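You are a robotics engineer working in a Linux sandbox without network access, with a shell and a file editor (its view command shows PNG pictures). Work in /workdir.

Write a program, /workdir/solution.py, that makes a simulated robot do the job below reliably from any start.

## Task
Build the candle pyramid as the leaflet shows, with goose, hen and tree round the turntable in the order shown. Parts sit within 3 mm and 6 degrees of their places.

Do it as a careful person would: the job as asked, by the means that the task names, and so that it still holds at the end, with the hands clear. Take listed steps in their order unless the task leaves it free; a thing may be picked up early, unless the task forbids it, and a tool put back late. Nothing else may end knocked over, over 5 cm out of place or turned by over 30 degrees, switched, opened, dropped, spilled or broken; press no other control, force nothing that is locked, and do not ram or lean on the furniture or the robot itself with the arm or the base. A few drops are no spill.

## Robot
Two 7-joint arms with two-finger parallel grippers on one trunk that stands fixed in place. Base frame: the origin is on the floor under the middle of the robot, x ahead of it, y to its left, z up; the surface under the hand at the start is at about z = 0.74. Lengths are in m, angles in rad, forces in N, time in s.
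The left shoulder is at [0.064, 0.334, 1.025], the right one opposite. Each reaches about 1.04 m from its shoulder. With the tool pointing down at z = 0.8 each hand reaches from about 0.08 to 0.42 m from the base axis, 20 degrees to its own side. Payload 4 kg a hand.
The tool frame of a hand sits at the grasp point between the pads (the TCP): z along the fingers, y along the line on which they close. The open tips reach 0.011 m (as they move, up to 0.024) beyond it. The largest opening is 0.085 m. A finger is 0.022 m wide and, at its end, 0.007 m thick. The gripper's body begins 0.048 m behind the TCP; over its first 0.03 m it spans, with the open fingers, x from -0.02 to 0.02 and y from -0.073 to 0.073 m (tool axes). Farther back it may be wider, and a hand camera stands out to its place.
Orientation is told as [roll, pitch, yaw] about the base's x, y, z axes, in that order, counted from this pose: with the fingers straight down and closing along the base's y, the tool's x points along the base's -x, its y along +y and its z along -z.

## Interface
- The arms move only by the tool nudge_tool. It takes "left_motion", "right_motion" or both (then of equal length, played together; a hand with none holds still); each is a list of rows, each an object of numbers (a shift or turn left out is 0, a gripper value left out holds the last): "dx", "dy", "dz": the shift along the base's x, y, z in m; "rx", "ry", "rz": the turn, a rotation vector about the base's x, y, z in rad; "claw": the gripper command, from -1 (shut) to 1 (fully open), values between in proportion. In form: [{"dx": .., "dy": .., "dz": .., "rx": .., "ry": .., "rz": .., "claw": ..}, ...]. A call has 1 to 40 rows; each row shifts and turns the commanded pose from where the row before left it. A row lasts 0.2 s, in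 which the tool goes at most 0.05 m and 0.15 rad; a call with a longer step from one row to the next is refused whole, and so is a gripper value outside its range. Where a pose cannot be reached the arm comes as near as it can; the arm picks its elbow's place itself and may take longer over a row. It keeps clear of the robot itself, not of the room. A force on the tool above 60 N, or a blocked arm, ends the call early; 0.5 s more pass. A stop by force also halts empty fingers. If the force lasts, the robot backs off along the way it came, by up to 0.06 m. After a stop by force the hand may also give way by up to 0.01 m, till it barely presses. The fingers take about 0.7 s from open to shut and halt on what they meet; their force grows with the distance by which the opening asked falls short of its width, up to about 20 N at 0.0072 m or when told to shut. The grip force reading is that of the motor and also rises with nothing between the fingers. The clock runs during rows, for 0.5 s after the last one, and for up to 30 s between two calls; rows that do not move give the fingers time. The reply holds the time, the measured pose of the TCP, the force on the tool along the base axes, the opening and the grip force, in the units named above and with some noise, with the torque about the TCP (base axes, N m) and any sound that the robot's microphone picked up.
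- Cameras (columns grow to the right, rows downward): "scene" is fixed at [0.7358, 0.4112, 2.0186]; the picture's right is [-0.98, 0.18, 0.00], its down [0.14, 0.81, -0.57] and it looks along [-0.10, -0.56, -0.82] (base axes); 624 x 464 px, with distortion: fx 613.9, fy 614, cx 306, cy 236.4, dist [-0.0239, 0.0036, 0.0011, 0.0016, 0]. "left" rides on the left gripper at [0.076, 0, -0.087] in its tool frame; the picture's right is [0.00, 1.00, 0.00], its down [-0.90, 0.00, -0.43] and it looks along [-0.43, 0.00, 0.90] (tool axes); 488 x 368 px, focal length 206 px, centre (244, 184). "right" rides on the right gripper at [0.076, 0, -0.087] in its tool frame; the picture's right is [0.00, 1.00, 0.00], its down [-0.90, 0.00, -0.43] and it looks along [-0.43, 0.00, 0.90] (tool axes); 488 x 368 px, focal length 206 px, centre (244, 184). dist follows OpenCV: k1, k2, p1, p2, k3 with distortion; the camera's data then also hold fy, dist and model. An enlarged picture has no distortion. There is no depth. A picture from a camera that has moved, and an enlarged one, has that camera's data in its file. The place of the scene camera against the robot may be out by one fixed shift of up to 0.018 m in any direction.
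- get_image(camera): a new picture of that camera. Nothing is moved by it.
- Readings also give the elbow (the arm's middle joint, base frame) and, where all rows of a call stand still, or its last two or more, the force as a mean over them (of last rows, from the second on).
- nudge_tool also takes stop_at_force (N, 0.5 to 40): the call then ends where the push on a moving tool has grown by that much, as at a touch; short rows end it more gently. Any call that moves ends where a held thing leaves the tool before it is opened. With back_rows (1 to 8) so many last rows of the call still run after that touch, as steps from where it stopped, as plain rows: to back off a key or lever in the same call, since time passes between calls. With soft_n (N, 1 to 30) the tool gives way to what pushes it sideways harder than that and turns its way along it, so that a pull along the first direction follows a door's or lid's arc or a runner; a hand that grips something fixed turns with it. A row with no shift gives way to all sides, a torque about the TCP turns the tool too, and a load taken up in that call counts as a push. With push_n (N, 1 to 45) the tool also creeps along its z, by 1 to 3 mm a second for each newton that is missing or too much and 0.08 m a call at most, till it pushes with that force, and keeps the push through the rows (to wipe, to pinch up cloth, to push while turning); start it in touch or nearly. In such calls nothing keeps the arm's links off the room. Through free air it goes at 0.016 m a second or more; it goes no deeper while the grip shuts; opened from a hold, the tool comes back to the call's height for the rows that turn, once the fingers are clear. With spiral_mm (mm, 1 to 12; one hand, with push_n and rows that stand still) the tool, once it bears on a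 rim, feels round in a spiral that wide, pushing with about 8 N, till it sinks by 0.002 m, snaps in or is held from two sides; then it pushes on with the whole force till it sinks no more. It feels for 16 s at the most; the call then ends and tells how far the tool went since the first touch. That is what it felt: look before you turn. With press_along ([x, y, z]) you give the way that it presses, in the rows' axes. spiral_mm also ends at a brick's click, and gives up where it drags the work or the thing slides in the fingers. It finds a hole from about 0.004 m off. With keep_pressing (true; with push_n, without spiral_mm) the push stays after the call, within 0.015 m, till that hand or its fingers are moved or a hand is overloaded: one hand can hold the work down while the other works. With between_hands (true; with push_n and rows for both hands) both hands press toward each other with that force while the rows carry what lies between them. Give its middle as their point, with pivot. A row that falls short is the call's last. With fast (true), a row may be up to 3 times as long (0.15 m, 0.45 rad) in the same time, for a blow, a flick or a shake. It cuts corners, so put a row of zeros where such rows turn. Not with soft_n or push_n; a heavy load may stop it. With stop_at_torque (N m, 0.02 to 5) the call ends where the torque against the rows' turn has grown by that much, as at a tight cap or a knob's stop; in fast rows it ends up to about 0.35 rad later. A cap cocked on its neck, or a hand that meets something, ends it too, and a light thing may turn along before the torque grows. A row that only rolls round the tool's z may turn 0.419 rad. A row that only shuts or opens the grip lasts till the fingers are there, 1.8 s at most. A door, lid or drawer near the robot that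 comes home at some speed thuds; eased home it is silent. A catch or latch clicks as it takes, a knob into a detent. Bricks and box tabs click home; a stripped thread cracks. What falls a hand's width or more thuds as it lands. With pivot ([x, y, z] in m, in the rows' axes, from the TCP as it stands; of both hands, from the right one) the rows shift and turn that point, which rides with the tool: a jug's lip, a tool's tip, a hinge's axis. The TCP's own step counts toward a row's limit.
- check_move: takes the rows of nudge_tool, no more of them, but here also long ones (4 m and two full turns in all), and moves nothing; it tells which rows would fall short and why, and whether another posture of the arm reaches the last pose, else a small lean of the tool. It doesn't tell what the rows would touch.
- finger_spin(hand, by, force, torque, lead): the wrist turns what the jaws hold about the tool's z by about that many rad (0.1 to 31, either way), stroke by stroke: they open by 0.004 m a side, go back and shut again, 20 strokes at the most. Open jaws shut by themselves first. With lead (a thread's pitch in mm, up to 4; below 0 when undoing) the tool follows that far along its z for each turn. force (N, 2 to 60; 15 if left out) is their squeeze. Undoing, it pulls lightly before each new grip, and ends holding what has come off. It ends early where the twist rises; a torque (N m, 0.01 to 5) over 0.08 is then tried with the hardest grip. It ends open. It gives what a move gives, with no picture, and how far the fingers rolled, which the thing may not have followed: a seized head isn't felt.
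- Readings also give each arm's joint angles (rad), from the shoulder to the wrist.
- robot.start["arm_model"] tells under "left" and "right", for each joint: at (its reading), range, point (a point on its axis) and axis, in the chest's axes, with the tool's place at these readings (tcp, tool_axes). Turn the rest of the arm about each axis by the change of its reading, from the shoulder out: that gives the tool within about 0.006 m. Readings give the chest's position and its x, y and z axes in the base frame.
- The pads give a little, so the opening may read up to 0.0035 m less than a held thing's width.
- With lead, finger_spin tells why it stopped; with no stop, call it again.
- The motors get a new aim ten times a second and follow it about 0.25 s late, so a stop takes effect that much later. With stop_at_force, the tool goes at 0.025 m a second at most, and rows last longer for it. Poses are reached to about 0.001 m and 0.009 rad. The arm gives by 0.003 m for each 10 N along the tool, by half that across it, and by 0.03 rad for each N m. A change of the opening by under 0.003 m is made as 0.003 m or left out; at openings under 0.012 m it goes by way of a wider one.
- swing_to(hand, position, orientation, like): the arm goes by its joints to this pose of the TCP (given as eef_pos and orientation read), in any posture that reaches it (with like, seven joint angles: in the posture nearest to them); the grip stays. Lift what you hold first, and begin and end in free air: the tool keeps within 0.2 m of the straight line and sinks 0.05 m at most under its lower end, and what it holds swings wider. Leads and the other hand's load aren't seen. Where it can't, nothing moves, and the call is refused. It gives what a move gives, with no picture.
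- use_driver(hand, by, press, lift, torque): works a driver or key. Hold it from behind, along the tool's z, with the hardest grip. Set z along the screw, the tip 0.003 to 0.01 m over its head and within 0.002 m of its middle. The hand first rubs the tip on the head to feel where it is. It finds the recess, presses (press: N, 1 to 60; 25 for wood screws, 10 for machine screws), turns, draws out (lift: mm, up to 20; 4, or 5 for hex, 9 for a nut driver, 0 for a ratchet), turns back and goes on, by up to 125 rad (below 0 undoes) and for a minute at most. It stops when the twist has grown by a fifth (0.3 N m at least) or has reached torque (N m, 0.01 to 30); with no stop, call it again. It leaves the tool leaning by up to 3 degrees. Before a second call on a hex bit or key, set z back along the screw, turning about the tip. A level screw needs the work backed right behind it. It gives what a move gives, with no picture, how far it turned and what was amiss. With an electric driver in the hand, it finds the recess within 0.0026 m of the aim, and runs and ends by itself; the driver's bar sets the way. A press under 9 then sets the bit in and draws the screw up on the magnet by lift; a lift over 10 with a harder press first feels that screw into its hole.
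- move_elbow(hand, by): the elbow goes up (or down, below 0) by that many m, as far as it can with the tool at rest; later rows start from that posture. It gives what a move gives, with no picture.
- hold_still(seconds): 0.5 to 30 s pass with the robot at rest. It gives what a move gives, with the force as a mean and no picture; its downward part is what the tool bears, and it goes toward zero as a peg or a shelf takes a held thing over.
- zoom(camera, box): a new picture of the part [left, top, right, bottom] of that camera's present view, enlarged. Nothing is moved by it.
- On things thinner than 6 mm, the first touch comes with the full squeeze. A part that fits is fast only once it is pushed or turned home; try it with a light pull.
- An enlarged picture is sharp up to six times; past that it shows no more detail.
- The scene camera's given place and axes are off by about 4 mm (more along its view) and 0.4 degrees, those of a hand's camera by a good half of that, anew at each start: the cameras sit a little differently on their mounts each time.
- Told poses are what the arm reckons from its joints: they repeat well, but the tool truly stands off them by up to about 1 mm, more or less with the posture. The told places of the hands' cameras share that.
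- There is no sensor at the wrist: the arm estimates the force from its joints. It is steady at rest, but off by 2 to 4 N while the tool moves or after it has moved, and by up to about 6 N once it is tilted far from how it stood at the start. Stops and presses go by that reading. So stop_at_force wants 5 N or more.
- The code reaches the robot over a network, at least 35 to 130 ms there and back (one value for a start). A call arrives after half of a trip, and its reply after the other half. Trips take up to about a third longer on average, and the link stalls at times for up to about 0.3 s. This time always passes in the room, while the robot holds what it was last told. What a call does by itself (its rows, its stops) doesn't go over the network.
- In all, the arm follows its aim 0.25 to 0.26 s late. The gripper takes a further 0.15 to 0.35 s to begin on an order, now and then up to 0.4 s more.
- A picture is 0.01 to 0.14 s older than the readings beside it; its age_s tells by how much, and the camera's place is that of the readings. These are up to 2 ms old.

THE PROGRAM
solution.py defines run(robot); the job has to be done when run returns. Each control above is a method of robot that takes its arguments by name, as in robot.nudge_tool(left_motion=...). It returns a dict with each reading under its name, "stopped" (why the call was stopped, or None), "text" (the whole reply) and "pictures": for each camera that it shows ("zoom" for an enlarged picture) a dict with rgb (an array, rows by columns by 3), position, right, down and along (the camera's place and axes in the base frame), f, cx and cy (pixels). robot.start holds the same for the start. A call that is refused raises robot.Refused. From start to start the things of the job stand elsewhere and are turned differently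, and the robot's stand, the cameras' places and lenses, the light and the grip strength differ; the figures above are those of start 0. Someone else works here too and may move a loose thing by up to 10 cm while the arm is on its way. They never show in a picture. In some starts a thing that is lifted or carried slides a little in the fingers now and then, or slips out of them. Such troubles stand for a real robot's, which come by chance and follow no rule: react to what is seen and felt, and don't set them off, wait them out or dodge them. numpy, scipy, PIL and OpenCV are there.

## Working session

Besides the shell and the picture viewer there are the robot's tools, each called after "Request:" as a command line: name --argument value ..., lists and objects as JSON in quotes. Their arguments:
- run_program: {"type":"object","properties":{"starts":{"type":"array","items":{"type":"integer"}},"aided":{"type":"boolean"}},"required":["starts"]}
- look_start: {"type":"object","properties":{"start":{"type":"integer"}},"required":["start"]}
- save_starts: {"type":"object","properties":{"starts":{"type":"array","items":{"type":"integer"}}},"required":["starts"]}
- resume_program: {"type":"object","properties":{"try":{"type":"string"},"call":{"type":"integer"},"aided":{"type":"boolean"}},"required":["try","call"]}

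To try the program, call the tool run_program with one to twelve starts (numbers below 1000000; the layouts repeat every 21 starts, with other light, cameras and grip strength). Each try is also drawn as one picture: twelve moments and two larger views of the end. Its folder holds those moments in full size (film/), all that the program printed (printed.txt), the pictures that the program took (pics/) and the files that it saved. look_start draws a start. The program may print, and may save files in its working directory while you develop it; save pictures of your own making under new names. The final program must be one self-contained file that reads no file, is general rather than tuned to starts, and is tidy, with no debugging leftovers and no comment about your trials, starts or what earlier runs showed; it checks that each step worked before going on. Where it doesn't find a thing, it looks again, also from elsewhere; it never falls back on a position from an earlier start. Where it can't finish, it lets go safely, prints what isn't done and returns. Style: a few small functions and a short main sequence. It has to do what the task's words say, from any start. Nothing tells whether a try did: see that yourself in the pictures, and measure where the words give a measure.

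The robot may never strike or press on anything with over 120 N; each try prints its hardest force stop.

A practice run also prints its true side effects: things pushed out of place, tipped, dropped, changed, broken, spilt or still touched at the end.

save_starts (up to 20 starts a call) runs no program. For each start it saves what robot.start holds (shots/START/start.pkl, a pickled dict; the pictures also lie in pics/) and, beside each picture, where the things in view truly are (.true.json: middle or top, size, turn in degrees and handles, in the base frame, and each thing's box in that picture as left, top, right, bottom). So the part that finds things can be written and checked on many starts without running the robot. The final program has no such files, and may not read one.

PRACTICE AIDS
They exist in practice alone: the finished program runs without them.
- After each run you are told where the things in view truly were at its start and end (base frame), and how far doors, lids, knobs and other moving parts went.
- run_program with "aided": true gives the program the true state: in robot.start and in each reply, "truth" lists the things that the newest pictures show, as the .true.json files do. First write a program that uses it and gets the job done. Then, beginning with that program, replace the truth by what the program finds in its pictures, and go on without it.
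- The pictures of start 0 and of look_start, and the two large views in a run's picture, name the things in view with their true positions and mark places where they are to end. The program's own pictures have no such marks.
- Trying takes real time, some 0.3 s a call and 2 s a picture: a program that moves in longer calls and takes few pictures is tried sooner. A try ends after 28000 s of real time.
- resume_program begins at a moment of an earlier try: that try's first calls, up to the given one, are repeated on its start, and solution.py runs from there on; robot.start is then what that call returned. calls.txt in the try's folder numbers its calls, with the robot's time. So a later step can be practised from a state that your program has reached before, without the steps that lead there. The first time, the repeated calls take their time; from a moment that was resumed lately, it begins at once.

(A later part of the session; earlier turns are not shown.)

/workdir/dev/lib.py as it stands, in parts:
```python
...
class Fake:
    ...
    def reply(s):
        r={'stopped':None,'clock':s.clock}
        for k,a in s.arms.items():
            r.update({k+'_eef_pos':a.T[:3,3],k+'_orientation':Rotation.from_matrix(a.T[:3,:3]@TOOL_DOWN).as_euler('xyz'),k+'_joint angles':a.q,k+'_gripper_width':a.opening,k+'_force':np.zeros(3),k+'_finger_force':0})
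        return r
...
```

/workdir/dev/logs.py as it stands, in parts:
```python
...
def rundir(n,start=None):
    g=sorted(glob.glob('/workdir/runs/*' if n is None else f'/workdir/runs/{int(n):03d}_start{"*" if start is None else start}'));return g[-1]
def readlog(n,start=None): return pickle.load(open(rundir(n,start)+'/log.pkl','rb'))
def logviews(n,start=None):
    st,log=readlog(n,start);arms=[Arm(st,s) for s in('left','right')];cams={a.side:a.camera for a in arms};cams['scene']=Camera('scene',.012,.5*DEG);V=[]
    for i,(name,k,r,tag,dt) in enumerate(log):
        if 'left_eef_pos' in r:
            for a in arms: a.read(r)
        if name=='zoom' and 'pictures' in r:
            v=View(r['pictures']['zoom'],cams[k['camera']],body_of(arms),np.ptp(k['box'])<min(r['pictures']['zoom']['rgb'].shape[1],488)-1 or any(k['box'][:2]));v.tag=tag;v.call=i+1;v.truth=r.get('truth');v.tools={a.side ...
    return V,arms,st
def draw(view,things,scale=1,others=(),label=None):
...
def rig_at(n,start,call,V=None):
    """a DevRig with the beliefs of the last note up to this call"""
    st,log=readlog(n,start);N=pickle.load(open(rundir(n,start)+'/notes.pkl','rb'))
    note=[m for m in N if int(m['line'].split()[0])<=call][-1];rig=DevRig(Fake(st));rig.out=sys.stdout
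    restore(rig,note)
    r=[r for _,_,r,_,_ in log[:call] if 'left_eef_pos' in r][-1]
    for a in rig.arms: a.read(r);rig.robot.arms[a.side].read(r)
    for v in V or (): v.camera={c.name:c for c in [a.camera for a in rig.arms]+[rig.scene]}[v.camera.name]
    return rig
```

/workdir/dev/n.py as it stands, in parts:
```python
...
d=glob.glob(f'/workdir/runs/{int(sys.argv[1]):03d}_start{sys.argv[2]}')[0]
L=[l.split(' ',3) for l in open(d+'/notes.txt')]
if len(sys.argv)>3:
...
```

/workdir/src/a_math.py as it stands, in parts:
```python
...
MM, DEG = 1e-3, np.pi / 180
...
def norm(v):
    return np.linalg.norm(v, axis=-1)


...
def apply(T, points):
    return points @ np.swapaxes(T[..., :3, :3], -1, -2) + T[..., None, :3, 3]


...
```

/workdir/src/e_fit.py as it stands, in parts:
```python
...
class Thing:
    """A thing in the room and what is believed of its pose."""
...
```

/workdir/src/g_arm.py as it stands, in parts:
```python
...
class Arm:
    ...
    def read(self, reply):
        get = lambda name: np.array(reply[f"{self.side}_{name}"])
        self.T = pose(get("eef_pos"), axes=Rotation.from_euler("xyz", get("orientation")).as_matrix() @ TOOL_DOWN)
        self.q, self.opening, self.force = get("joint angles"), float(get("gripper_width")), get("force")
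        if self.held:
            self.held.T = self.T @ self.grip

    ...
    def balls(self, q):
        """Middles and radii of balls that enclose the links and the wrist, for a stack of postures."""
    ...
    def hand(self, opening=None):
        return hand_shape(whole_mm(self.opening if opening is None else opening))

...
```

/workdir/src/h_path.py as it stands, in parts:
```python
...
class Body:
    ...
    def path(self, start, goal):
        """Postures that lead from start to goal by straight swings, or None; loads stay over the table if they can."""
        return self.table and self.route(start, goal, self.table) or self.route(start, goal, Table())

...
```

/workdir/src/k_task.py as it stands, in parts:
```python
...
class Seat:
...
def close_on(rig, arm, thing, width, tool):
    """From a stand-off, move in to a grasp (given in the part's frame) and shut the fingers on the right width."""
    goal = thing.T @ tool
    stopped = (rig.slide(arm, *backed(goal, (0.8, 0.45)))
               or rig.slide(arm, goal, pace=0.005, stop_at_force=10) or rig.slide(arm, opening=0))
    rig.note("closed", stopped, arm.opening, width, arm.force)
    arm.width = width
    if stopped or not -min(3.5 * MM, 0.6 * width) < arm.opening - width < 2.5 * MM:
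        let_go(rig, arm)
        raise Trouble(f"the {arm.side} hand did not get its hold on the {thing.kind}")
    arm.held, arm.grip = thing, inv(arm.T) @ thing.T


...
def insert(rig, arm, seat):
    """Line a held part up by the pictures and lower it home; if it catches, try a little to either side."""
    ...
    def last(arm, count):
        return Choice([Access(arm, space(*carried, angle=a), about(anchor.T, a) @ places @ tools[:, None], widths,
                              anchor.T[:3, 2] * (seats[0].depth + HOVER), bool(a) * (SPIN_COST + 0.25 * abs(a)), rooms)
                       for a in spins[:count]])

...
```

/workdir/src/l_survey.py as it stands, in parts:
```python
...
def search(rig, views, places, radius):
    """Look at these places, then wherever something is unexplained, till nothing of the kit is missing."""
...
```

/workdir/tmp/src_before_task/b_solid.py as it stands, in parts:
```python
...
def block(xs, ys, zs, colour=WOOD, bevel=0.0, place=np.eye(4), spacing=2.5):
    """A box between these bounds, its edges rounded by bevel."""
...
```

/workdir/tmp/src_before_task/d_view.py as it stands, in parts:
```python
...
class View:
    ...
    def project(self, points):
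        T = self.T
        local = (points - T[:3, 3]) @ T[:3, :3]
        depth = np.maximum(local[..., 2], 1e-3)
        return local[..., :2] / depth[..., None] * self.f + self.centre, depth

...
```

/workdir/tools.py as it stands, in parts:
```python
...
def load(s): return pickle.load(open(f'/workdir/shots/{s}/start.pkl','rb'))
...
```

View /workdir/tmp/v.png

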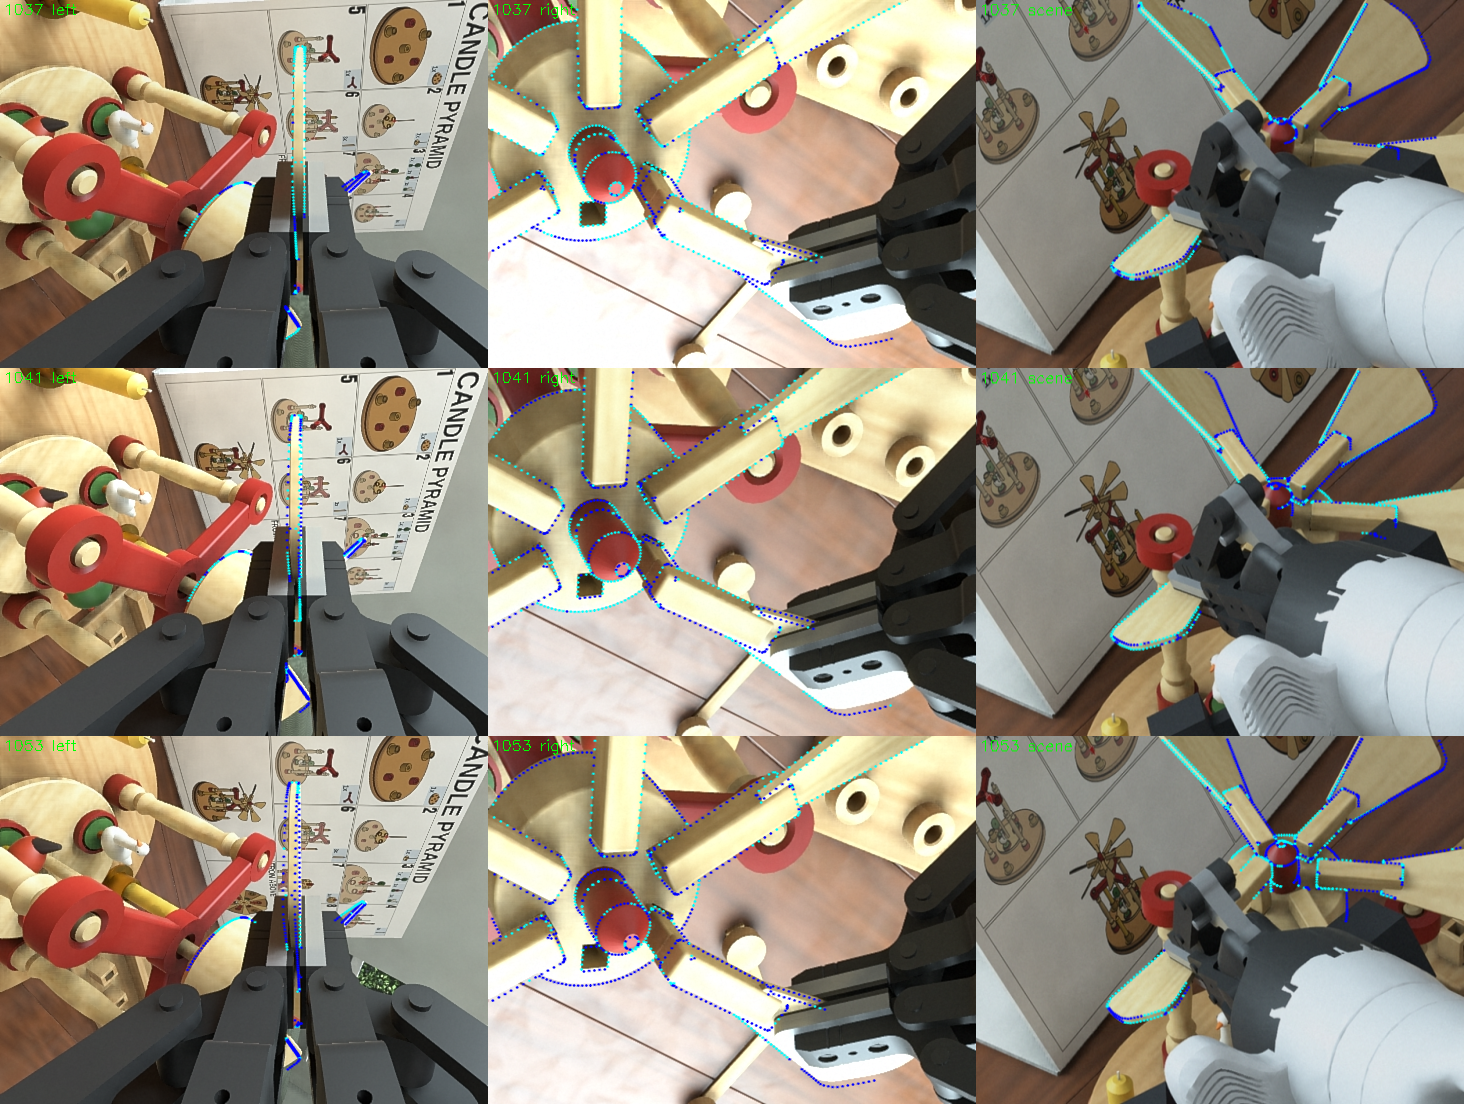

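```bash
cd /workdir; export OPENBLAS_NUM_THREADS=1; cat > dev/ed.py <<'E'
import glob
def sub(f,a,b,n=1):
    f=f if '/' in f else glob.glob(f'/workdir/src/{f}*.py')[0]
    s=open(f).read(); assert s.count(a)>=1,(f,a); open(f,'w').write(s.replace(a,b,n))
E
python3 - <<'E'
import sys;sys.path.insert(0,'dev')
from ed import sub
sub('g_arm',"""    solids += block((-30, 30), (-42, 42), (-105, -74), OTHER, 8, spacing=6)
""","""    solids += block((-30, 30), (-42, 42), (-105, -74), OTHER, 8, spacing=6)
    solids += block((-57, -36), (-19, 19), (-117, -80), OTHER, spacing=6)
""")
sub('g_arm',"[-0.055, 0.022, -0.165, 0.028], [-0.055, -0.022, -0.165, 0.028]","[0.056, 0.024, -0.166, 0.027], [0.056, -0.024, -0.166, 0.027]")
E
cat > dev/h3.py <<'E'
exec(open('/workdir/dev/logs.py').read())
for call in (1037,1038,1050):
    rig=rig_at(16,11,call);a=rig.arms[0]
    for t in rig.things:
        if t is a.held: continue
        P=apply(inv(a.T)@t.T,t.shape.skin[:,:3]);d,i=cKDTree(a.hand().skin[:,:3]).query(P)
        if d.min()<.012: print(call,t.kind,d.min()*1000,P[d.argmin()]*1000)
E
python3 dev/h3.py; cat src/h_path.py src/i_grasp.py
```

```text
# ---------------------------------------------------------------- free space and paths

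LEVERS = np.array([0.8, 0.8, 0.5, 0.6, 0.3, 0.33, 0.1])     # about how far a joint's turn of 1 rad takes the hand


class Space:
    """What an arm has to keep clear of: the table's top and a cloud of points."""

    def __init__(self, table, clouds):
        self.table, self.tree = table, cKDTree(np.vstack(clouds), balanced_tree=False)

    def clearance(self, points, radii=0.0, limit=0.03):
        """The least room round each set of points (or balls), counted up to limit."""
        far = self.tree.query(points, distance_upper_bound=limit + np.max(radii))[0]
        return np.minimum((np.minimum(far, points[..., 2] - self.table) - radii).min(-1), limit)

    def between_fingers(self, tool, width, margin):
        """Whether anything lies in the space that the fingers sweep as they shut to this width."""
        half = np.array([0.011, (width + GRIP_PLAY) / 2 + 0.007, 0.02])
        middle = tool @ pose((finger_tip(width) - half[2]) * Z)
        near = self.tree.data[self.tree.query_ball_point(middle[:3, 3], norm(half + 2 * MM))]
        return (abs(apply(inv(middle), near)) < half + margin).all(1).any()


class Body:
    """An arm with a given opening and load, thinned out for checking paths."""

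    def __init__(self, arm, space, opening=None, load=None, table=None):
        self.arm, self.space, self.table = arm, space, table
        points = arm.hand(opening).skin[:, :3]
        if load is not None:
            points = np.vstack([points, load])
        self.points = points[np.unique(np.round(points / 0.012), axis=0, return_index=True)[1]]

    def gap(self, q, limit=0.03):
        """The least room between the arm and the space's contents in each posture, counted up to limit."""
        middles, radii, tool = self.arm.balls(q)
        return np.minimum(self.space.clearance(middles, radii, limit),
                          self.space.clearance(apply(tool, self.points), 4 * MM, limit))

    def room(self, q):
        return np.minimum(self.gap(q), self.arm.mount_room(*self.arm.balls(q)[:2]))

    def waypoints(self, ends):
        """Postures drawn back from either end, the same with the other end's wrist, and blends of them."""
        steps = [[0, 0, 0.04], [0, 0, 0.1], [0, 0, 0.18], [-0.05, 0, 0.04], [-0.1, 0, 0.1], [-0.15, 0, 0.2]]
        nodes = []
        for q, far, T in zip(ends, ends[::-1], self.arm.forward(ends)[0]):
            out = unit((T[:3, 3] - self.arm.shoulder) * [1, 1, 0])
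            tools = np.vstack([pose(np.array(steps) @ [out, np.cross(Z, out), Z]) @ T, T @ pose(np.outer((-0.04, -0.1), Z))])
            drawn, ok = self.arm.follow(q, tools)
            drawn = np.vstack([drawn[ok], q - np.outer((0.2, 0.45, 0.8), np.eye(7)[1])])
            nodes += [drawn, np.where(np.arange(7) < 4, drawn, far)]
        nodes = np.vstack(nodes)
        a, b = CHANCE.choice(nodes, (2, 50))
        blends = a + CHANCE.random((50, 1)) * (b - a) + CHANCE.normal(size=a.shape) * CHANCE.uniform(0, 0.4, (50, 1))
        return np.vstack([nodes, blends])

    def path(self, start, goal):
        """Postures that lead from start to goal by straight swings, or None; loads stay over the table if they can."""
        return self.table and self.route(start, goal, self.table) or self.route(start, goal, Table())

    def route(self, start, goal, table):
        ends, inside = np.array([start, goal]), lambda q: table.margin(self.arm.forward(q)[0][:, :3, 3])
        margins, brink = self.room(ends) - 2 * MM, min(0.11, *inside(ends)) - 0.01

        def free(q):
            need = np.minimum((margins + 0.04 * abs(q[:, None] - ends) @ LEVERS).min(1), TRAVEL_ROOM)
            return ((self.room(q) >= need) & (inside(q) > brink)
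                    & (self.arm.slack(q) > min(0.1, *self.arm.slack(ends)) - 0.01))

        def passable(a, b):
            q = np.linspace(a, b, int(abs(b - a) @ LEVERS / 0.025) + 5)
            return all(free(q[k::4]).all() for k in (1, 3, 2, 0))

        if passable(start, goal):
            return [goal]
        nodes, known = ends, {(0, 1): False}
        for _ in range(3):
            fresh = self.waypoints(ends)[0 if nodes is ends else -50:]
            nodes = np.vstack([nodes, fresh[free(fresh)]])
            cost = abs(nodes[:, None] - nodes).max(2) + 0.2 * norm(nodes[:, None] - nodes) + 0.5
            for _ in range(120):
                for (a, b), ok in known.items():
                    cost[a, b] = cost[b, a] = cost[a, b] if ok else np.inf
                total, before = dijkstra(cost, indices=0, return_predecessors=True)
                if np.isinf(total[1]):
                    break
                stops = [1]
                while stops[0]:
                    stops.insert(0, before[stops[0]])
                for edge in zip(stops, stops[1:]):
                    if not known.setdefault(edge, known.get(edge) or passable(*nodes[list(edge)])):
                        break
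                else:
                    return list(nodes[stops[1:]])
        return None


# ---------------------------------------------------------------- ways to hold the parts

def holds(point, width, tilts, cost=0.0, bites=(10,), across=Y, up=Z):
    """Grasps at a point of a part: they close along across and come from up, tilted about across.

    The bite is how far the finger tips reach past the point. Rows are tool pose, width and cost.
    """
    rows = []
    for tilt, side, bite in itertools.product(tilts, (1, -1), bites):
        y, z = side * unit(across), -pose(turn=unit(across) * tilt * DEG)[:3, :3] @ unit(up)
        tool = pose(np.multiply(point, MM) - z * (finger_tip(width * MM) - bite * MM),
                    axes=np.array([np.cross(y, z), y, z]).T)
        rows.append((tool, width * MM, cost + 0.06 * max(0, 7 - bite)))
    return rows


def nips(point, width, tilts, cost=0.0, depth=8, across=Y, up=Z):
    """Like holds, for a flat piece with this point on its top: the pads' lowest corner goes so deep down its sides."""
    rows, up = [], unit(up)
    pad = grid(np.linspace(-11, 11, 23) * MM, [0], finger_tip(width * MM) - np.arange(30) * MM)
    for tool, *rest in holds(point, width, tilts, cost, (7,), across, up):
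        offsets = apply(tool, pad) - np.multiply(point, MM)
        top = (offsets @ up).min() + depth * MM
        patch = offsets[offsets @ up < top].mean(0)
        rows.append((pose((patch @ up - top) * up - patch) @ tool, *rest))
    return rows


def rolled(degrees):
    """Closing line and way in of a grasp that is rolled about the part's x."""
    R = pose(turn=X * degrees * DEG)[:3, :3]
    return dict(across=R @ Y, up=R @ Z)


def tilts(low, high):
    return range(low, high + 1, 15)


def bird_holds(width, height):
    rows = holds((0, 0, 3), 22, tilts(90, 180), 1.5, (4,), X, Z) + holds((0, 0, 3), 22, tilts(-180, -90), 1.5, (4,), X, Z)
    for roll in (0, 12, -12, 22, -22, 32, -32, 45, -45, 65, -65, 90, -90):
        girth = 2 * np.hypot(width * np.cos(roll * DEG), height * np.sin(roll * DEG))
        for x in (-1, -7):
            rows += holds((x, 0, 21), girth, tilts(-60, 60), 0.008 * abs(roll) - 0.03 * x, (6,), **rolled(roll))
    return rows


def vane_holds():
    rows = nips((14, 0, 0), 10.2, tilts(-45, 0), 1, up=-Z)
    rows += nips((14, 0, 10.5), 10.2, tilts(-60, 60), 0, 7.8) + nips((19, 0, 10.5), 10.2, tilts(-60, 60), 0.1, 7)
    for roll, x in itertools.product((90, -90), (17.5, 20)):
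        rows += nips((x, -5.1 * np.sign(roll), 5.25), 10.5, tilts(-60, 60), 0.6, **rolled(roll))
    for point, up in (((0, -4.6, -13.5), (0, -0.9, 0.44)), ((0, -3.9, -13.5), -Y), ((0, 3.9, -13.5), Y)):
        rows += nips(point, 7.8, tilts(-60, 60), 0.8, 6.5, X, up)
    rows += holds((0, 0, -14), 7.8, tilts(90, 270), 1, (6,))
    for x, cost in ((55, 1.4), (88, 1.8)):
        rows += holds((x, 0, 5), 2.5, range(0, 360, 20), cost, (8,), **rolled(BLADE_ROLL + 90))
    return rows


def awkward_vane_holds():
    """Shallow, far-out and cornerwise grasps, good enough to fetch a vane from where no other will do."""
    rows = []
    for roll, askew in itertools.product(range(0, 360, 90), (0, 32, 45, 58)):
        way, width = rolled(roll + askew), 8.35 * (np.cos(askew * DEG) + np.sin(askew * DEG)) + 2
        for x, depth in ((17, width / 2 + 3.5), (12, width / 2 + 3.5)) if askew else ((1, 7), (7, 5.5), (14, 5), (21, 5.5)):
            rows += nips(way["up"] * width / 2 + (x, 0, 5.25), width, tilts(-60, 60), 2 + bool(askew), depth, **way)
    for angle, side, z in itertools.product(range(0, 360, 15), (-7, 7), (-10, -14)):
        aside = pose(turn=X * angle * DEG)[:3, 1]
        rows += holds(z * Z + side * aside, 7.8, [angle], 2.5, (3.5,), X)
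    return rows


def yoke_holds():
    rows = []
    for y, cost in ((34, 0), (44, 0.2)):
        rows += nips((0, y, 12), 18, tilts(-75, 75), cost, 9, X) + nips((0, y, 0), 18, tilts(-75, 75), cost, 9, X, -Z)
    for across in polar(1, range(-75, 76, 15)):
        rows += nips((0, SOCKET_CIRCLE, 12), 29.8, tilts(-60, 60), 1, 9, across)
    return rows


def grasp_rows(kind):
    """A kind's grasps, and how many times a turn about its z repeats them."""
    if kind == "turntable":
        return sum((holds((0, 0, z), 8, tilts(0, 135), c) for z, c in ((70, 0), (105, 0.1), (148, 0.3))), []), 24
    if kind == "column":
        return (holds((0, 0, 64), 15.4, tilts(45, 135)) + holds((0, 0, 114.7), 19, tilts(0, 120), 0.3)
                + holds((0, 0, 14.5), 19, tilts(60, 180), 1)), 24
    if kind == "candle":
        return sum((holds((0, 0, z), 14, tilts(0, 180), c) for z, c in ((14, 0.5), (42, 0), (61, 0.1))), []), 24
    if kind == "yoke":
        return yoke_holds(), 3
    if kind == "hub":
        knob = holds((0, 0, 42), 15.8, tilts(0, 105), 0, (6, 11)) + nips((0, 0, 47.5), 15.8, tilts(0, 75), 1, 6.3)
        return knob + holds((0, 0, 17), 62, tilts(0, 180), 0.6, (7,)), 24
    if kind == "tree":
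        crown = [holds((0, 0, 37), 26.8, tilts(0, 105), 0.008 * abs(r), (7,), **rolled(r)) for r in (0, 25, -25)]
        return sum(crown, []) + holds((0, 0, 3), 22, tilts(90, 180), 1.5, (4,)), 24
    if kind == "vane":
        return vane_holds(), 1
    return bird_holds(*{"goose": (8.4, 8.2), "hen": (8.4, 8.7)}[kind]), 1


@functools.cache
def grasps_of(kind, awkward=False):
    """Tool poses in the part's frame, widths and costs of the grasps that suit it, and their symmetry."""
    rows, repeats = grasp_rows(kind)
    rows += awkward_vane_holds() if awkward and kind == "vane" else []
    skin = SHAPES[kind].skin[:, :3]
    space = Space(-1, [skin])

    def suits(tool, width, _):
        local, tip = apply(inv(tool), skin), finger_tip(width)
        between = (abs(local - (tip - 0.019) * Z) < [0.011, width / 2 + GRIP_PLAY, 0.019]).all(1)
        points, radii = hand_points(whole_mm(width + GRIP_PLAY))
        return (between.any() and abs(local[between, 1]).max() < width / 2 + (1.7 if kind == "goose" else 0.7) * MM
                and space.clearance(apply(backed(tool), points), radii).min() > GRIP_ROOM)

    tools, widths, costs = map(np.array, zip(*[row for row in rows if suits(*row)]))
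    return tools, widths, costs, yawed(np.arange(repeats) * 2 * np.pi / repeats)


def backed(tool, shares=(0, 0.15, 0.35, 0.65, 1)):
    return tool @ pose(np.outer(shares, -STAND_OFF * Z))


class Access:
    """What it costs an arm to get at tool poses (a row of them for each grasp) and to lift from there.

    The costs start out hopeful; settle checks the best pose of one row in full.
    """

    def __init__(self, arm, space, tools, widths, lift, costs=0.0, rooms=GRIP_ROOM):
        self.arm, self.space, self.tools, self.widths, self.lift = arm, space, tools, widths, lift
        self.cost, self.posture, self.rooms = np.full(tools.shape[:2], np.inf), {}, np.broadcast_to(rooms, len(tools))
        free = norm(tools[..., :3, 3] - arm.lengths[2] * tools[..., :3, 2] - arm.shoulder) < arm.lengths[:2].sum()
        free[free] = space.clearance(apply(tools[free], WRIST_BALLS[:, :3]), WRIST_BALLS[:, 3], 0.004) > 0.003
        for k in np.nonzero(free.any(1))[0]:
            points, radii = (v[::23] for v in hand_points(whole_mm(widths[k] + GRIP_PLAY)))
            free[k, free[k]] = space.clearance(apply(tools[k, free[k]], points), radii, 0.003) > self.rooms[k]
        if free.any():
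            self.cost[free] = self.postures(tools[free])[1].min(1)
        self.cost += costs

    def postures(self, tools):
        q, cost = self.arm.postures(tools)
        return q, cost + 0.12 * abs(q - self.arm.q).max(-1)

    def settle(self, k):
        """Check the best pose of row k; returns whether that had been done before."""
        m = self.cost[k].argmin()
        if (k, m) in self.posture:
            return True
        tool, (points, radii) = self.tools[k, m], hand_points(whole_mm(self.widths[k] + GRIP_PLAY))
        way = np.vstack([backed(tool), pose(np.outer((0.15, 0.4, 0.7, 1), self.lift)) @ tool])
        caught = self.space.between_fingers(tool, self.widths[k], 0.7 * self.rooms[k])
        room = 0 if caught else self.space.clearance(apply(way, points), radii, 0.01).min()
        (q,), (cost,) = self.postures(tool[None])
        for j in np.argsort(cost)[:3] if room > self.rooms[k] else ():
            postures, ok = self.arm.follow(q[j], way[[0, 4, 8]])
            balls = self.arm.balls(postures)[:2]
            if (np.isfinite(cost[j]) and ok.all() and self.space.clearance(*balls).min() > 0.006
                    and self.arm.mount_room(*balls).min() > TRAVEL_ROOM):
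                self.cost[k, m] += cost[j] - cost.min() + 60 * (0.01 - room) + np.maximum(0.3 - postures[:, 3], 0).sum()
                self.posture[k, m] = postures
                return False
        self.cost[k, m] = np.inf
        return False

    def cheapest(self):
        """The row with the cheapest pose that holds up when checked in full, or None."""
        while np.isfinite(self.cost).any():
            if self.settle(k := self.cost.min(1).argmin()):
                return k
        return None

    def best(self, k):
        """Index, tool pose and postures (at the part, backed off, lifted) of row k's best pose."""
        m = self.cost[k].argmin()
        return m, self.tools[k, m], self.posture[k, m]


class Choice:
    """The cheapest of several Accesses, grasp by grasp."""

    def __init__(self, options):
        self.options, self.cost = options, np.stack([option.cost.min(1) for option in options], 1)

    def settle(self, k):
        option = self.options[n := self.cost[k].argmin()]
        done, self.cost[k, n] = option.settle(k), option.cost[k].min()
        return done

    def best(self, k):
        return (n := self.cost[k].argmin()), *self.options[n].best(k)


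class Holding:
    """Stands in for an Access where the part is in the hand already, by the last of the grasps."""

    def __init__(self, count):
        self.cost = np.where(np.arange(count) == count - 1, 0, np.inf)[:, None]

    def settle(self, _):
        return True


class Exchange:
    """What it costs to pass a part from each grasp to each other one, checked in full as it is asked for."""

    def __init__(self, tools, widths, turns):
        self.tools, self.widths, self.turns, self.checked = tools, widths, turns, {}
        self.takers = turns @ tools[:, None]
        balls = np.vstack([WRIST_BALLS[[0, 2, 4]], [[0, 0, -0.07, 0.03], [0, 0, -0.02, 0.02], [0, 0, 0.012, 0.011]]])
        places = apply(self.takers, balls[:, :3])
        self.cost = np.empty((len(tools),) + self.takers.shape[:2])
        for k, tool in enumerate(tools):
            room = (norm(places[:, :, None] - apply(tool, balls[:, :3])[:, None]) - balls[:, 3] - balls[:, 3:]).min((2, 3))
            facing = self.takers[..., :3, 2] @ tool[:3, 2]
            self.cost[k] = np.where((room > 0) & (facing < 0.4), 0.4 * (1 + facing) + 25 * np.maximum(0.03 - room, 0), np.inf)

    def settle(self, k, j):
        m = self.cost[k, j].argmin()
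        if (k, j, m) in self.checked:
            return True
        (giver, pad), (taker, radii) = (hand_points(whole_mm(self.widths[i] + GRIP_PLAY)) for i in (k, j))
        wrist = (WRIST_BALLS[:, None, :3] + WRIST_BALLS[:, 3, None, None] * BALL[:100]).reshape(-1, 3)
        space = Space(-1, [apply(backed(self.tools[k], (0, 0.4, 1)), np.vstack([giver, wrist])).reshape(-1, 3)])
        way = backed(self.takers[j, m], (0, 0.4, 1))
        room = min(space.clearance(apply(way, taker), radii).min(),
                   space.clearance(apply(way, WRIST_BALLS[:, :3]), WRIST_BALLS[:, 3]).min())
        self.cost[k, j, m] += 30 * (0.03 - room) if room > HANDS_ROOM else np.inf
        self.checked[k, j, m] = True
        return False


def cheapest_chain(first, last, costs, exchange, passes):
    """The grasps, one after the other, that take a part from first to last with so many passes; and their cost."""
    for _ in range(2500):
        totals, steps = [first.cost.min(1) + costs], exchange.cost.min(2) + costs if passes else None
        for _ in range(passes):
            totals.append((totals[-1][:, None] + steps).min(0))
        end = totals[-1] + last.cost.min(1)
        chain = [end.argmin()]
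        if np.isinf(end[chain[0]]):
            break
        for total in totals[-2::-1]:
            chain.insert(0, (total + steps[:, chain[0]]).argmin())
        if first.settle(chain[0]) and last.settle(chain[-1]) and all(map(exchange.settle, chain, chain[1:]) if passes else ()):
            return end.min(), chain
    return np.inf, None
```

```bash
cd /workdir; export OPENBLAS_NUM_THREADS=1; cat > dev/h3.py <<'E'
exec(open('/workdir/dev/logs.py').read())
for call in (1037,1038):
    rig=rig_at(16,11,call);a=rig.arms[0];print(a.held.kind,a.T[:3,3],a.q)
    m,r,_=a.balls(a.q[None])
    for t in rig.things:
        if t is a.held: continue
        W=apply(t.T,t.shape.skin[:,:3]);P=apply(inv(a.T),W);d,i=cKDTree(a.hand().skin[:,:3]).query(P)
        e=cKDTree(apply(a.held.T,a.held.shape.skin[:,:3])).query(W)[0].min()
        b=(cKDTree(W).query(m[0])[0]-r)
        if min(d.min(),e,b.min())<.03: print(call,t.kind,'hand %.1f'%(d.min()*1000),(P[d.argmin()]*1000).round(),'load %.1f'%(e*1000),'balls %.1f'%(b.min()*1000),b.argmin())
st,log=readlog(16,11)
for i in range(1030,1087):
    n,k,r,_,_=log[i]
    if n=='nudge_tool': print(i+1,len(k['left_motion']),np.round([sum(x.get(c,0) for x in k['left_motion'])*1000 for c in('dx','dy','dz','rx','ry','rz')],1),r['stopped'],r['left_force'],r['left_moment'],r['left_eef_pos'],round(r['clock'],1))
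E
python3 dev/h3.py
```

```text
vane [ 0.6885 -0.3671  0.9835] [ 0.787  1.096  0.143  0.764 -1.117  0.415 -0.59 ]
1037 vane hand 33.4 [-26. -83. -41.] load 9.7 balls 67.1 18
1037 vane hand 70.8 [-76. -26.  41.] load 25.7 balls 130.6 18
1037 turntable hand 67.5 [-59. -32.  64.] load 20.6 balls 146.3 18
1037 hub hand 39.3 [-37. -25.  46.] load 4.0 balls 117.2 18
1037 vane hand 71.1 [-67.  -4.  68.] load 26.7 balls 151.3 18
vane [ 0.6895 -0.3672  0.9799] [ 0.759  1.098  0.063  0.792 -1.161  0.365 -0.489]
1038 vane hand 28.9 [-24. -80. -44.] load 11.2 balls 62.7 18
1038 vane hand 70.8 [-77. -25.  38.] load 26.4 balls 128.8 18
1038 turntable hand 66.3 [-60. -32.  61.] load 18.9 balls 144.1 18
1038 hub hand 37.9 [-36. -21.  48.] load 1.6 balls 114.8 18
1038 vane hand 70.7 [-68.  -4.  66.] load 25.8 balls 150.0 18
1034 4 [ -0.2  -4.4 -16.1  52.    6.4  11.3] None [2.1, -1.3, 2.6] [0.47, 0.07, -0.32] [0.6885, -0.3671, 0.9835] 1641.3
1038 14 [  1.3  -0.  -23.6 -12.7  -4.9   1.2] stopped in row 10 (left hand): the force on the tool changed by as much as was asked; the commanded pose now lies on the row's line, as far along as the tool got [2.4, -2.0, 3.7] [0.41, 0.03, -0.41] [0.6895, -0.3672, 0.9799] 1645.1
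1042 6 [  5.7   0.7  -4.5 -39.7 102.2 -38.3] None [1.7, -3.3, 1.8] [0.32, -0.12, -0.2] [0.6945, -0.3662, 0.9748] 1648.1
1046 1 [-0.3  0.5 -1.5 -2.  -6.8 -8.8] None [1.5, -3.5, 2.6] [0.26, -0.17, -0.13] [0.695, -0.3659, 0.9746] 1650.1
1050 15 [  0.3  -2.1 -22.6 -13.4  -3.4 -13.5] stopped in row 9 (left hand): the force on the tool changed by as much as was asked; the commanded pose now lies on the row's line, as far along as the tool got [1.2, -2.5, 3.3] [0.29, -0.11, -0.18] [0.6958, -0.3667, 0.9728] 1653.8
1054 2 [ 0.6  1.   2.1 22.  18.2 11.8] None [1.0, -3.1, 2.6] [0.36, -0.18, -0.19] [0.6959, -0.3654, 0.9744] 1656.0
1058 1 [ 0.2  2.1 -1.3 -7.5  0.9 11.7] None [1.0, -3.2, 1.7] [0.32, -0.29, -0.19] [0.6965, -0.3626, 0.974] 1658.2
1062 2 [  1.5   0.9  -1.8 -24.5  20.1 -18.3] None [0.3, -2.9, 2.7] [0.26, -0.29, -0.05] [0.6981, -0.3619, 0.9719] 1660.5
1066 15 [ -0.9  -0.  -21.3  13.5   4.9  18.1] stopped in row 10 (left hand): the force on the tool changed by as much as was asked; the commanded pose now lies on the row's line, as far along as the tool got [0.7, -1.7, 3.6] [0.26, -0.11, -0.19] [0.6962, -0.3613, 0.9712] 1664.3
1070 1 [ 1.   0.4  1.4  5.8 -6.4  4.9] None [0.4, -1.7, 3.5] [0.19, -0.11, -0.16] [0.6972, -0.3611, 0.9724] 1666.4
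1074 1 [ 1.2  0.9 -0.1 -1.7  9.4  3.1] None [0.1, -1.7, 3.1] [0.12, -0.13, -0.04] [0.6985, -0.3597, 0.9718] 1668.4
1078 1 [ 0.9  0.6 -1.4 -8.9  2.6 -0.8] None [0.0, -1.6, 3.4] [0.09, -0.15, -0.11] [0.6992, -0.359, 0.9712] 1670.4
1082 15 [ -0.5  -2.7 -24.  -12.7  10.9 -10.8] stopped in row 11 (left hand): the force on the tool changed by as much as was asked; the commanded pose now lies on the row's line, as far along as the tool got [0.2, -2.1, 3.5] [0.07, -0.2, -0.14] [0.7019, -0.3598, 0.9679] 1674.5
1086 3 [ 1.8  2.4 21.1  0.   0.   0. ] None [1.0, -1.7, 1.2] [0.32, -0.23, -0.49] [0.7035, -0.3559, 0.9874] 1676.9Traceback (most recent call last):
  File "/workdir/dev/h3.py", line 13, in <module>
    n,k,r,_,_=log[i]
              ~~~^^^
IndexError: list index out of range
```

```bash
cd /workdir; export OPENBLAS_NUM_THREADS=1; cat > dev/stops.py <<'E'
exec(open('/workdir/dev/logs.py').read())
import re,os
for d in sorted(glob.glob('/workdir/runs/0*/log.pkl')):
    if int(d.split('/')[3][:3])<int(sys.argv[1]): continue
    st,log=pickle.load(open(d,'rb'));last=st;cnt={}
    N=[l.split(' ',3) for l in open(os.path.dirname(d)+'/notes.txt')]
    for i,(n,k,r,_,_) in enumerate(log):
        if n=='nudge_tool' and 'stopped' in r:
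            side='left' if 'left_motion' in k else 'right';rows=k[side+'_motion'];f=k.get('stop_at_force');cnt[f]=cnt.get(f,0)+1
            if r['stopped']:
                m=re.search(r'row (\d+)',r['stopped']);j=int(m[1]) if m else 0
                S=np.cumsum([[x.get(c,0) for c in('dx','dy','dz')] for x in rows],0)*1000
                kind=[x[3].split()[1] for x in N if int(x[0])<=i and x[3].startswith('plan')][-1]
                print(d.split('/')[3],i+1,kind,side,f,f'row {j}/{len(rows)} cmd {norm(S[j-1]):.1f}/{norm(S[-1]):.1f} got {norm(np.subtract(r[side+"_eef_pos"],last[side+"_eef_pos"]))*1000:.1f}',last[side+'_force'],r[side+'_force'],np.round(r[side+'_joint angles'],1)[[3,5]],r['stopped'][-30:] if 'changed by' not in r['stopped'] else '')
        if 'left_eef_pos' in r: last=r
    print(d.split('/')[3],cnt)
E
python3 dev/stops.py 14
```

```text
014_start2 {None: 176, 10: 27, 20: 13, 8: 16, 6: 12}
014_start3 {None: 94, 10: 16, 20: 16, 8: 20, 6: 15}
014_start4 447 candle left 6 row 7/10 cmd 13.0/19.0 got 6.1 [0.3, 0.4, 0.7] [1.1, 0.7, 0.1] [1.5 0.7] 
014_start4 544 hub right 6 row 8/10 cmd 15.7/19.7 got 5.9 [1.1, 2.1, 2.0] [-0.4, 0.9, 2.4] [ 0.9 -1. ] 
014_start4 550 hub right 6 row 7/10 cmd 13.7/19.7 got 4.3 [-0.1, 1.8, 0.0] [0.7, 1.8, 2.6] [ 0.8 -1.1] 
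014_start4 556 hub right 6 row 6/10 cmd 11.8/19.8 got 4.9 [1.2, 0.0, -1.9] [-1.2, 1.2, 2.4] [ 0.8 -1.1] 
014_start4 565 hub right 6 row 7/10 cmd 13.2/19.2 got 5.2 [0.2, 0.7, -0.3] [-0.3, -0.1, 0.8] [ 0.8 -1.1] 
014_start4 {None: 120, 10: 19, 20: 13, 8: 21, 6: 18}
015_start22 {None: 129, 10: 21, 20: 19, 6: 21, 8: 27}
015_start26 {None: 1142, 10: 27, 20: 19, 8: 24, 6: 18}
015_start44 296 column left 6 row 7/9 cmd 11.7/15.5 got 4.2 [1.3, 1.2, 0.8] [1.7, 1.4, 1.0] [0.9 1.1] 
015_start44 302 column left 6 row 7/9 cmd 11.5/15.3 got 5.0 [0.6, -0.1, -0.4] [0.3, 1.9, 1.5] [0.9 1.1] 
015_start44 {None: 95, 10: 16, 20: 14, 8: 16, 6: 15}
016_start11 318 hen right 6 row 6/6 cmd 8.0/8.0 got 3.8 [-0.1, 0.1, 0.4] [0.3, 0.3, 2.7] [ 1.5 -1. ] 
016_start11 340 hen right 6 row 9/9 cmd 43.0/43.0 got 39.5 [-0.5, -1.9, -0.1] [0.0, -3.1, 0.8] [1.9 1. ] 
016_start11 404 hen right 6 row 7/7 cmd 7.8/7.8 got 3.6 [0.8, 1.0, 0.0] [0.1, 0.9, 1.1] [1.4 1.1] 
016_start11 1038 vane left 6 row 10/14 cmd 16.3/23.6 got 3.7 [2.1, -1.3, 2.6] [2.4, -2.0, 3.7] [0.8 0.4] 
016_start11 1050 vane left 6 row 9/15 cmd 11.8/22.7 got 2.1 [1.5, -3.5, 2.6] [1.2, -2.5, 3.3] [0.7 0.5] 
016_start11 1066 vane left 6 row 10/15 cmd 12.3/21.4 got 2.1 [0.3, -2.9, 2.7] [0.7, -1.7, 3.6] [0.7 0.5] 
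016_start11 1082 vane left 6 row 11/15 cmd 16.9/24.2 got 4.3 [0.0, -1.6, 3.4] [0.2, -2.1, 3.5] [0.7 0.6] 
016_start11 {None: 173, 10: 27, 20: 22, 6: 28, 8: 38}
016_start16 688 vane left 10 row 5/5 cmd 24.7/24.7 got 15.1 [1.3, -1.0, 0.8] [0.0, -1.1, 1.8] [ 0.8 -1.5] 
016_start16 {None: 122, 10: 20, 20: 16, 8: 19, 6: 16}
016_start44 436 hub right 20 row 8/8 cmd 35.0/35.0 got 34.3 [0.8, -1.7, 4.7] [1.7, 0.0, 2.5] [1.3 1.3] d pose is now the measured one
016_start44 {None: 130, 10: 22, 20: 19, 8: 22, 6: 18}
```

```bash
cd /workdir; export OPENBLAS_NUM_THREADS=1; cat > dev/z.py <<'E'
"""crop round a point of a thing: z.py run start views kind(held|name) x,y,z half_mm"""
exec(open('/workdir/dev/logs.py').read())
run,start=sys.argv[1:3];V,arms,st=logviews(run,start);N=pickle.load(open(rundir(run,start)+'/notes.pkl','rb'));ims=[[],[]]
for i in eval(sys.argv[3]):
    n=[n for n in N if i in n['views']][-1];last=[m for m in N if m['line'].split()[0]==n['line'].split()[0]][-1]
    W=[Thing(k,T) for k,T in last['things']];t=W[[h[0] for h in last['hands'] if h[0]][0]] if sys.argv[4]=='held' else [w for w in W if w.kind==sys.argv[4]][0]
    v=V[i];v.camera.fix=last['fix'][v.camera.name];p,d=v.project(apply(t.T,np.array([eval(sys.argv[5])])*MM));k=150/(float(sys.argv[6])*MM*v.f/d[0])
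    for row,im in enumerate((cv2.resize(v.rgb,None,fx=k,fy=k,interpolation=cv2.INTER_CUBIC),draw(v,[w for w in W if norm(w.T[:3,3]-t.T[:3,3])<.06],k,W))):
        o=150-(p[0]+.5)*k;im=cv2.warpAffine(im,np.array([[1,0,o[0]],[0,1,o[1]]]),(300,300));im=((im/255.)**1.8*255).astype(np.uint8);cv2.putText(im,f'{i} {v.camera.name}',(3,14),0,.5,(0,255,0),1);ims[row].append(im)
cv2.imwrite('/workdir/tmp/v.png',np.vstack([np.hstack(r) for r in ims])[...,::-1])
E
python3 dev/z.py 16 11 "429,432,441,453,465" held 0,0,-10 22; grep -n "def vane" -A14 src/c_shapes.py;  grep -n "def hub" -A10 src/c_shapes.py; grep -n "^[A-Z_]* = " src/a_math.py src/c_shapes.py src/f_find.py
```

```text
63:def vane_shape():
64-    outline = [(27.9, 7.9), (93, 22.8), (98.5, 20.9), (102.8, 12.4), (106, 3)]
65-    blade = np.array([(x, k * y, j * 1.27) for x, y in outline for k in (1, -1) for j in (1, -1)])
66-    return Shape(block((-4.3, 37.7), (-5.1, 5.1), (0, 10.5), bevel=1, spacing=1.5)
67-                 + block((-3.9, 3.9), (-3.9, 3.9), (-19, 1), bevel=0.5, spacing=1.5)
68-                 + [Solid(apply(pose(5 * Z, X * BLADE_ROLL * DEG), blade), spacing=2)])
69-
70-
71-def foot(stem, top):
72-    return lathe([(11, 0.6), (11, 5.9)], GREEN) + lathe([(stem, 5.9), (stem, top)], OTHER)
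73-
74-
75-def bird_shape(colour, girth, head, tail, tail_colour):
76-    solids = foot(2.4, 14) + egg((-1, 0, 21), (14.1,) + girth, colour) + egg((9.4, 0, head), (4.2,) * 3, colour)
77-    solids += taper((6.9, 0, 25.4), (9.4, 0, head), (4.3, 2.6), colour)
57:def hub_shape():
58-    solids = lathe([(12, 0), (12, 6)]) + lathe([(31, 6)] + rounded(31, 28.1, 1), sides=48)
59-    solids += lathe([(7.9, 28.1), (7, 32.1), (7.9, 37), (7.9, 47.1), (2, 54)], RED)
60-    return Shape(solids, [rim(apply(yawed(k * DEG), square_rim(4.2, 28.1, X * HOLE_CIRCLE))) for k in SIXTHS])
61-
62-
63-def vane_shape():
64-    outline = [(27.9, 7.9), (93, 22.8), (98.5, 20.9), (102.8, 12.4), (106, 3)]
65-    blade = np.array([(x, k * y, j * 1.27) for x, y in outline for k in (1, -1) for j in (1, -1)])
66-    return Shape(block((-4.3, 37.7), (-5.1, 5.1), (0, 10.5), bevel=1, spacing=1.5)
67-                 + block((-3.9, 3.9), (-3.9, 3.9), (-19, 1), bevel=0.5, spacing=1.5)
src/a_math.py:13:CHANCE = np.random.default_rng(0)
src/a_math.py:15:TABLE = 0.74                                        # rough height of the table's top
src/a_math.py:16:PIXEL_ORIGIN = 0.5                                  # told centres count from the first pixel's corner
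src/a_math.py:17:EDGE_FLOOR = 0.012                                  # weakest step of log colour that counts as an edge
src/a_math.py:18:SURE = 0.6                                          # share of a thing's edges that must be seen to believe in it
src/a_math.py:19:DOUBT = 0.36                                        # share under which a thing is not where it was thought to be
src/a_math.py:20:VIEW_SLIP = np.repeat([0.4 * MM, 0.03 * DEG], 3)    # how far a camera's pose may be out from view to view
src/a_math.py:21:HEADROOM = 0.24                                     # height kept over the table while things on it are unknown
src/a_math.py:22:TRAVEL_ROOM = 0.02                                  # room kept round the arm and its load on the way
src/a_math.py:23:GRIP_ROOM = 2.2 * MM                                # room kept round the fingers as they take or leave a part
src/a_math.py:24:GRIP_PLAY = 10 * MM                                 # how much wider than a part the fingers come at it
src/a_math.py:25:STAND_OFF = 0.055                                   # how far back from a part the hand stops to look
src/a_math.py:26:HOVER = 0.022                                       # how far over its seat's mouth a part is first held
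src/a_math.py:27:SHUT = 1.2 * MM                                     # fingers that close further than this hold nothing
src/a_math.py:28:PASS_COST = 2.5                                     # what passing a part from hand to hand counts for in a plan
src/a_math.py:29:SPIN_COST = 0.8                                     # what spinning the turntable or the hub first counts for
src/a_math.py:30:PATIENCE = 40                                       # actions without progress before giving up; setbacks count thrice
src/a_math.py:31:ARMS_ROOM = 0.05                                    # room that an idle arm leaves for the working one
src/a_math.py:32:HANDS_ROOM = 6 * MM                                 # room kept between the two hands
src/c_shapes.py:5:THIRDS = (90, 210, 330)
src/c_shapes.py:6:SIXTHS = range(0, 360, 60)
src/c_shapes.py:8:BLADE_ROLL = 32
src/c_shapes.py:107:SHAPES = {
src/f_find.py:6:BIRD_RESTS = (Z, Z, Y, -Y, (1, 0, 0.15), (-0.6, 0, -0.1))
src/f_find.py:7:RESTS = {"turntable": (Z, (0.31, 0, 0.95), (0.95, 0, -0.33)), "yoke": (Z,), "column": (X, Z), "candle": (X, Z),
src/f_find.py:11:TELLING = {"turntable": RED, "yoke": RED, "hub": RED, "hen": RED, "goose": GREEN, "tree": GREEN, "candle": YELLOW}
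src/f_find.py:13:LOOKALIKES = {"rack": (20 * X, Z), "goose": (Z, Z), "hen": (Z, Z), "vane": (5 * Z, X), "column": (65 * Z, X),
src/f_find.py:15:WAYS = polar(np.sqrt(1 - np.linspace(-1, 1, 150) ** 2), 137.5 * np.arange(150), np.linspace(-1, 1, 150))
src/f_find.py:16:FLAT = np.array([5 * MM, 5 * MM, 0.3 * MM, 0.1 * DEG, 0.1 * DEG, 8 * DEG])
src/f_find.py:17:FREE = np.repeat([5 * MM, 8 * DEG], 3)
```

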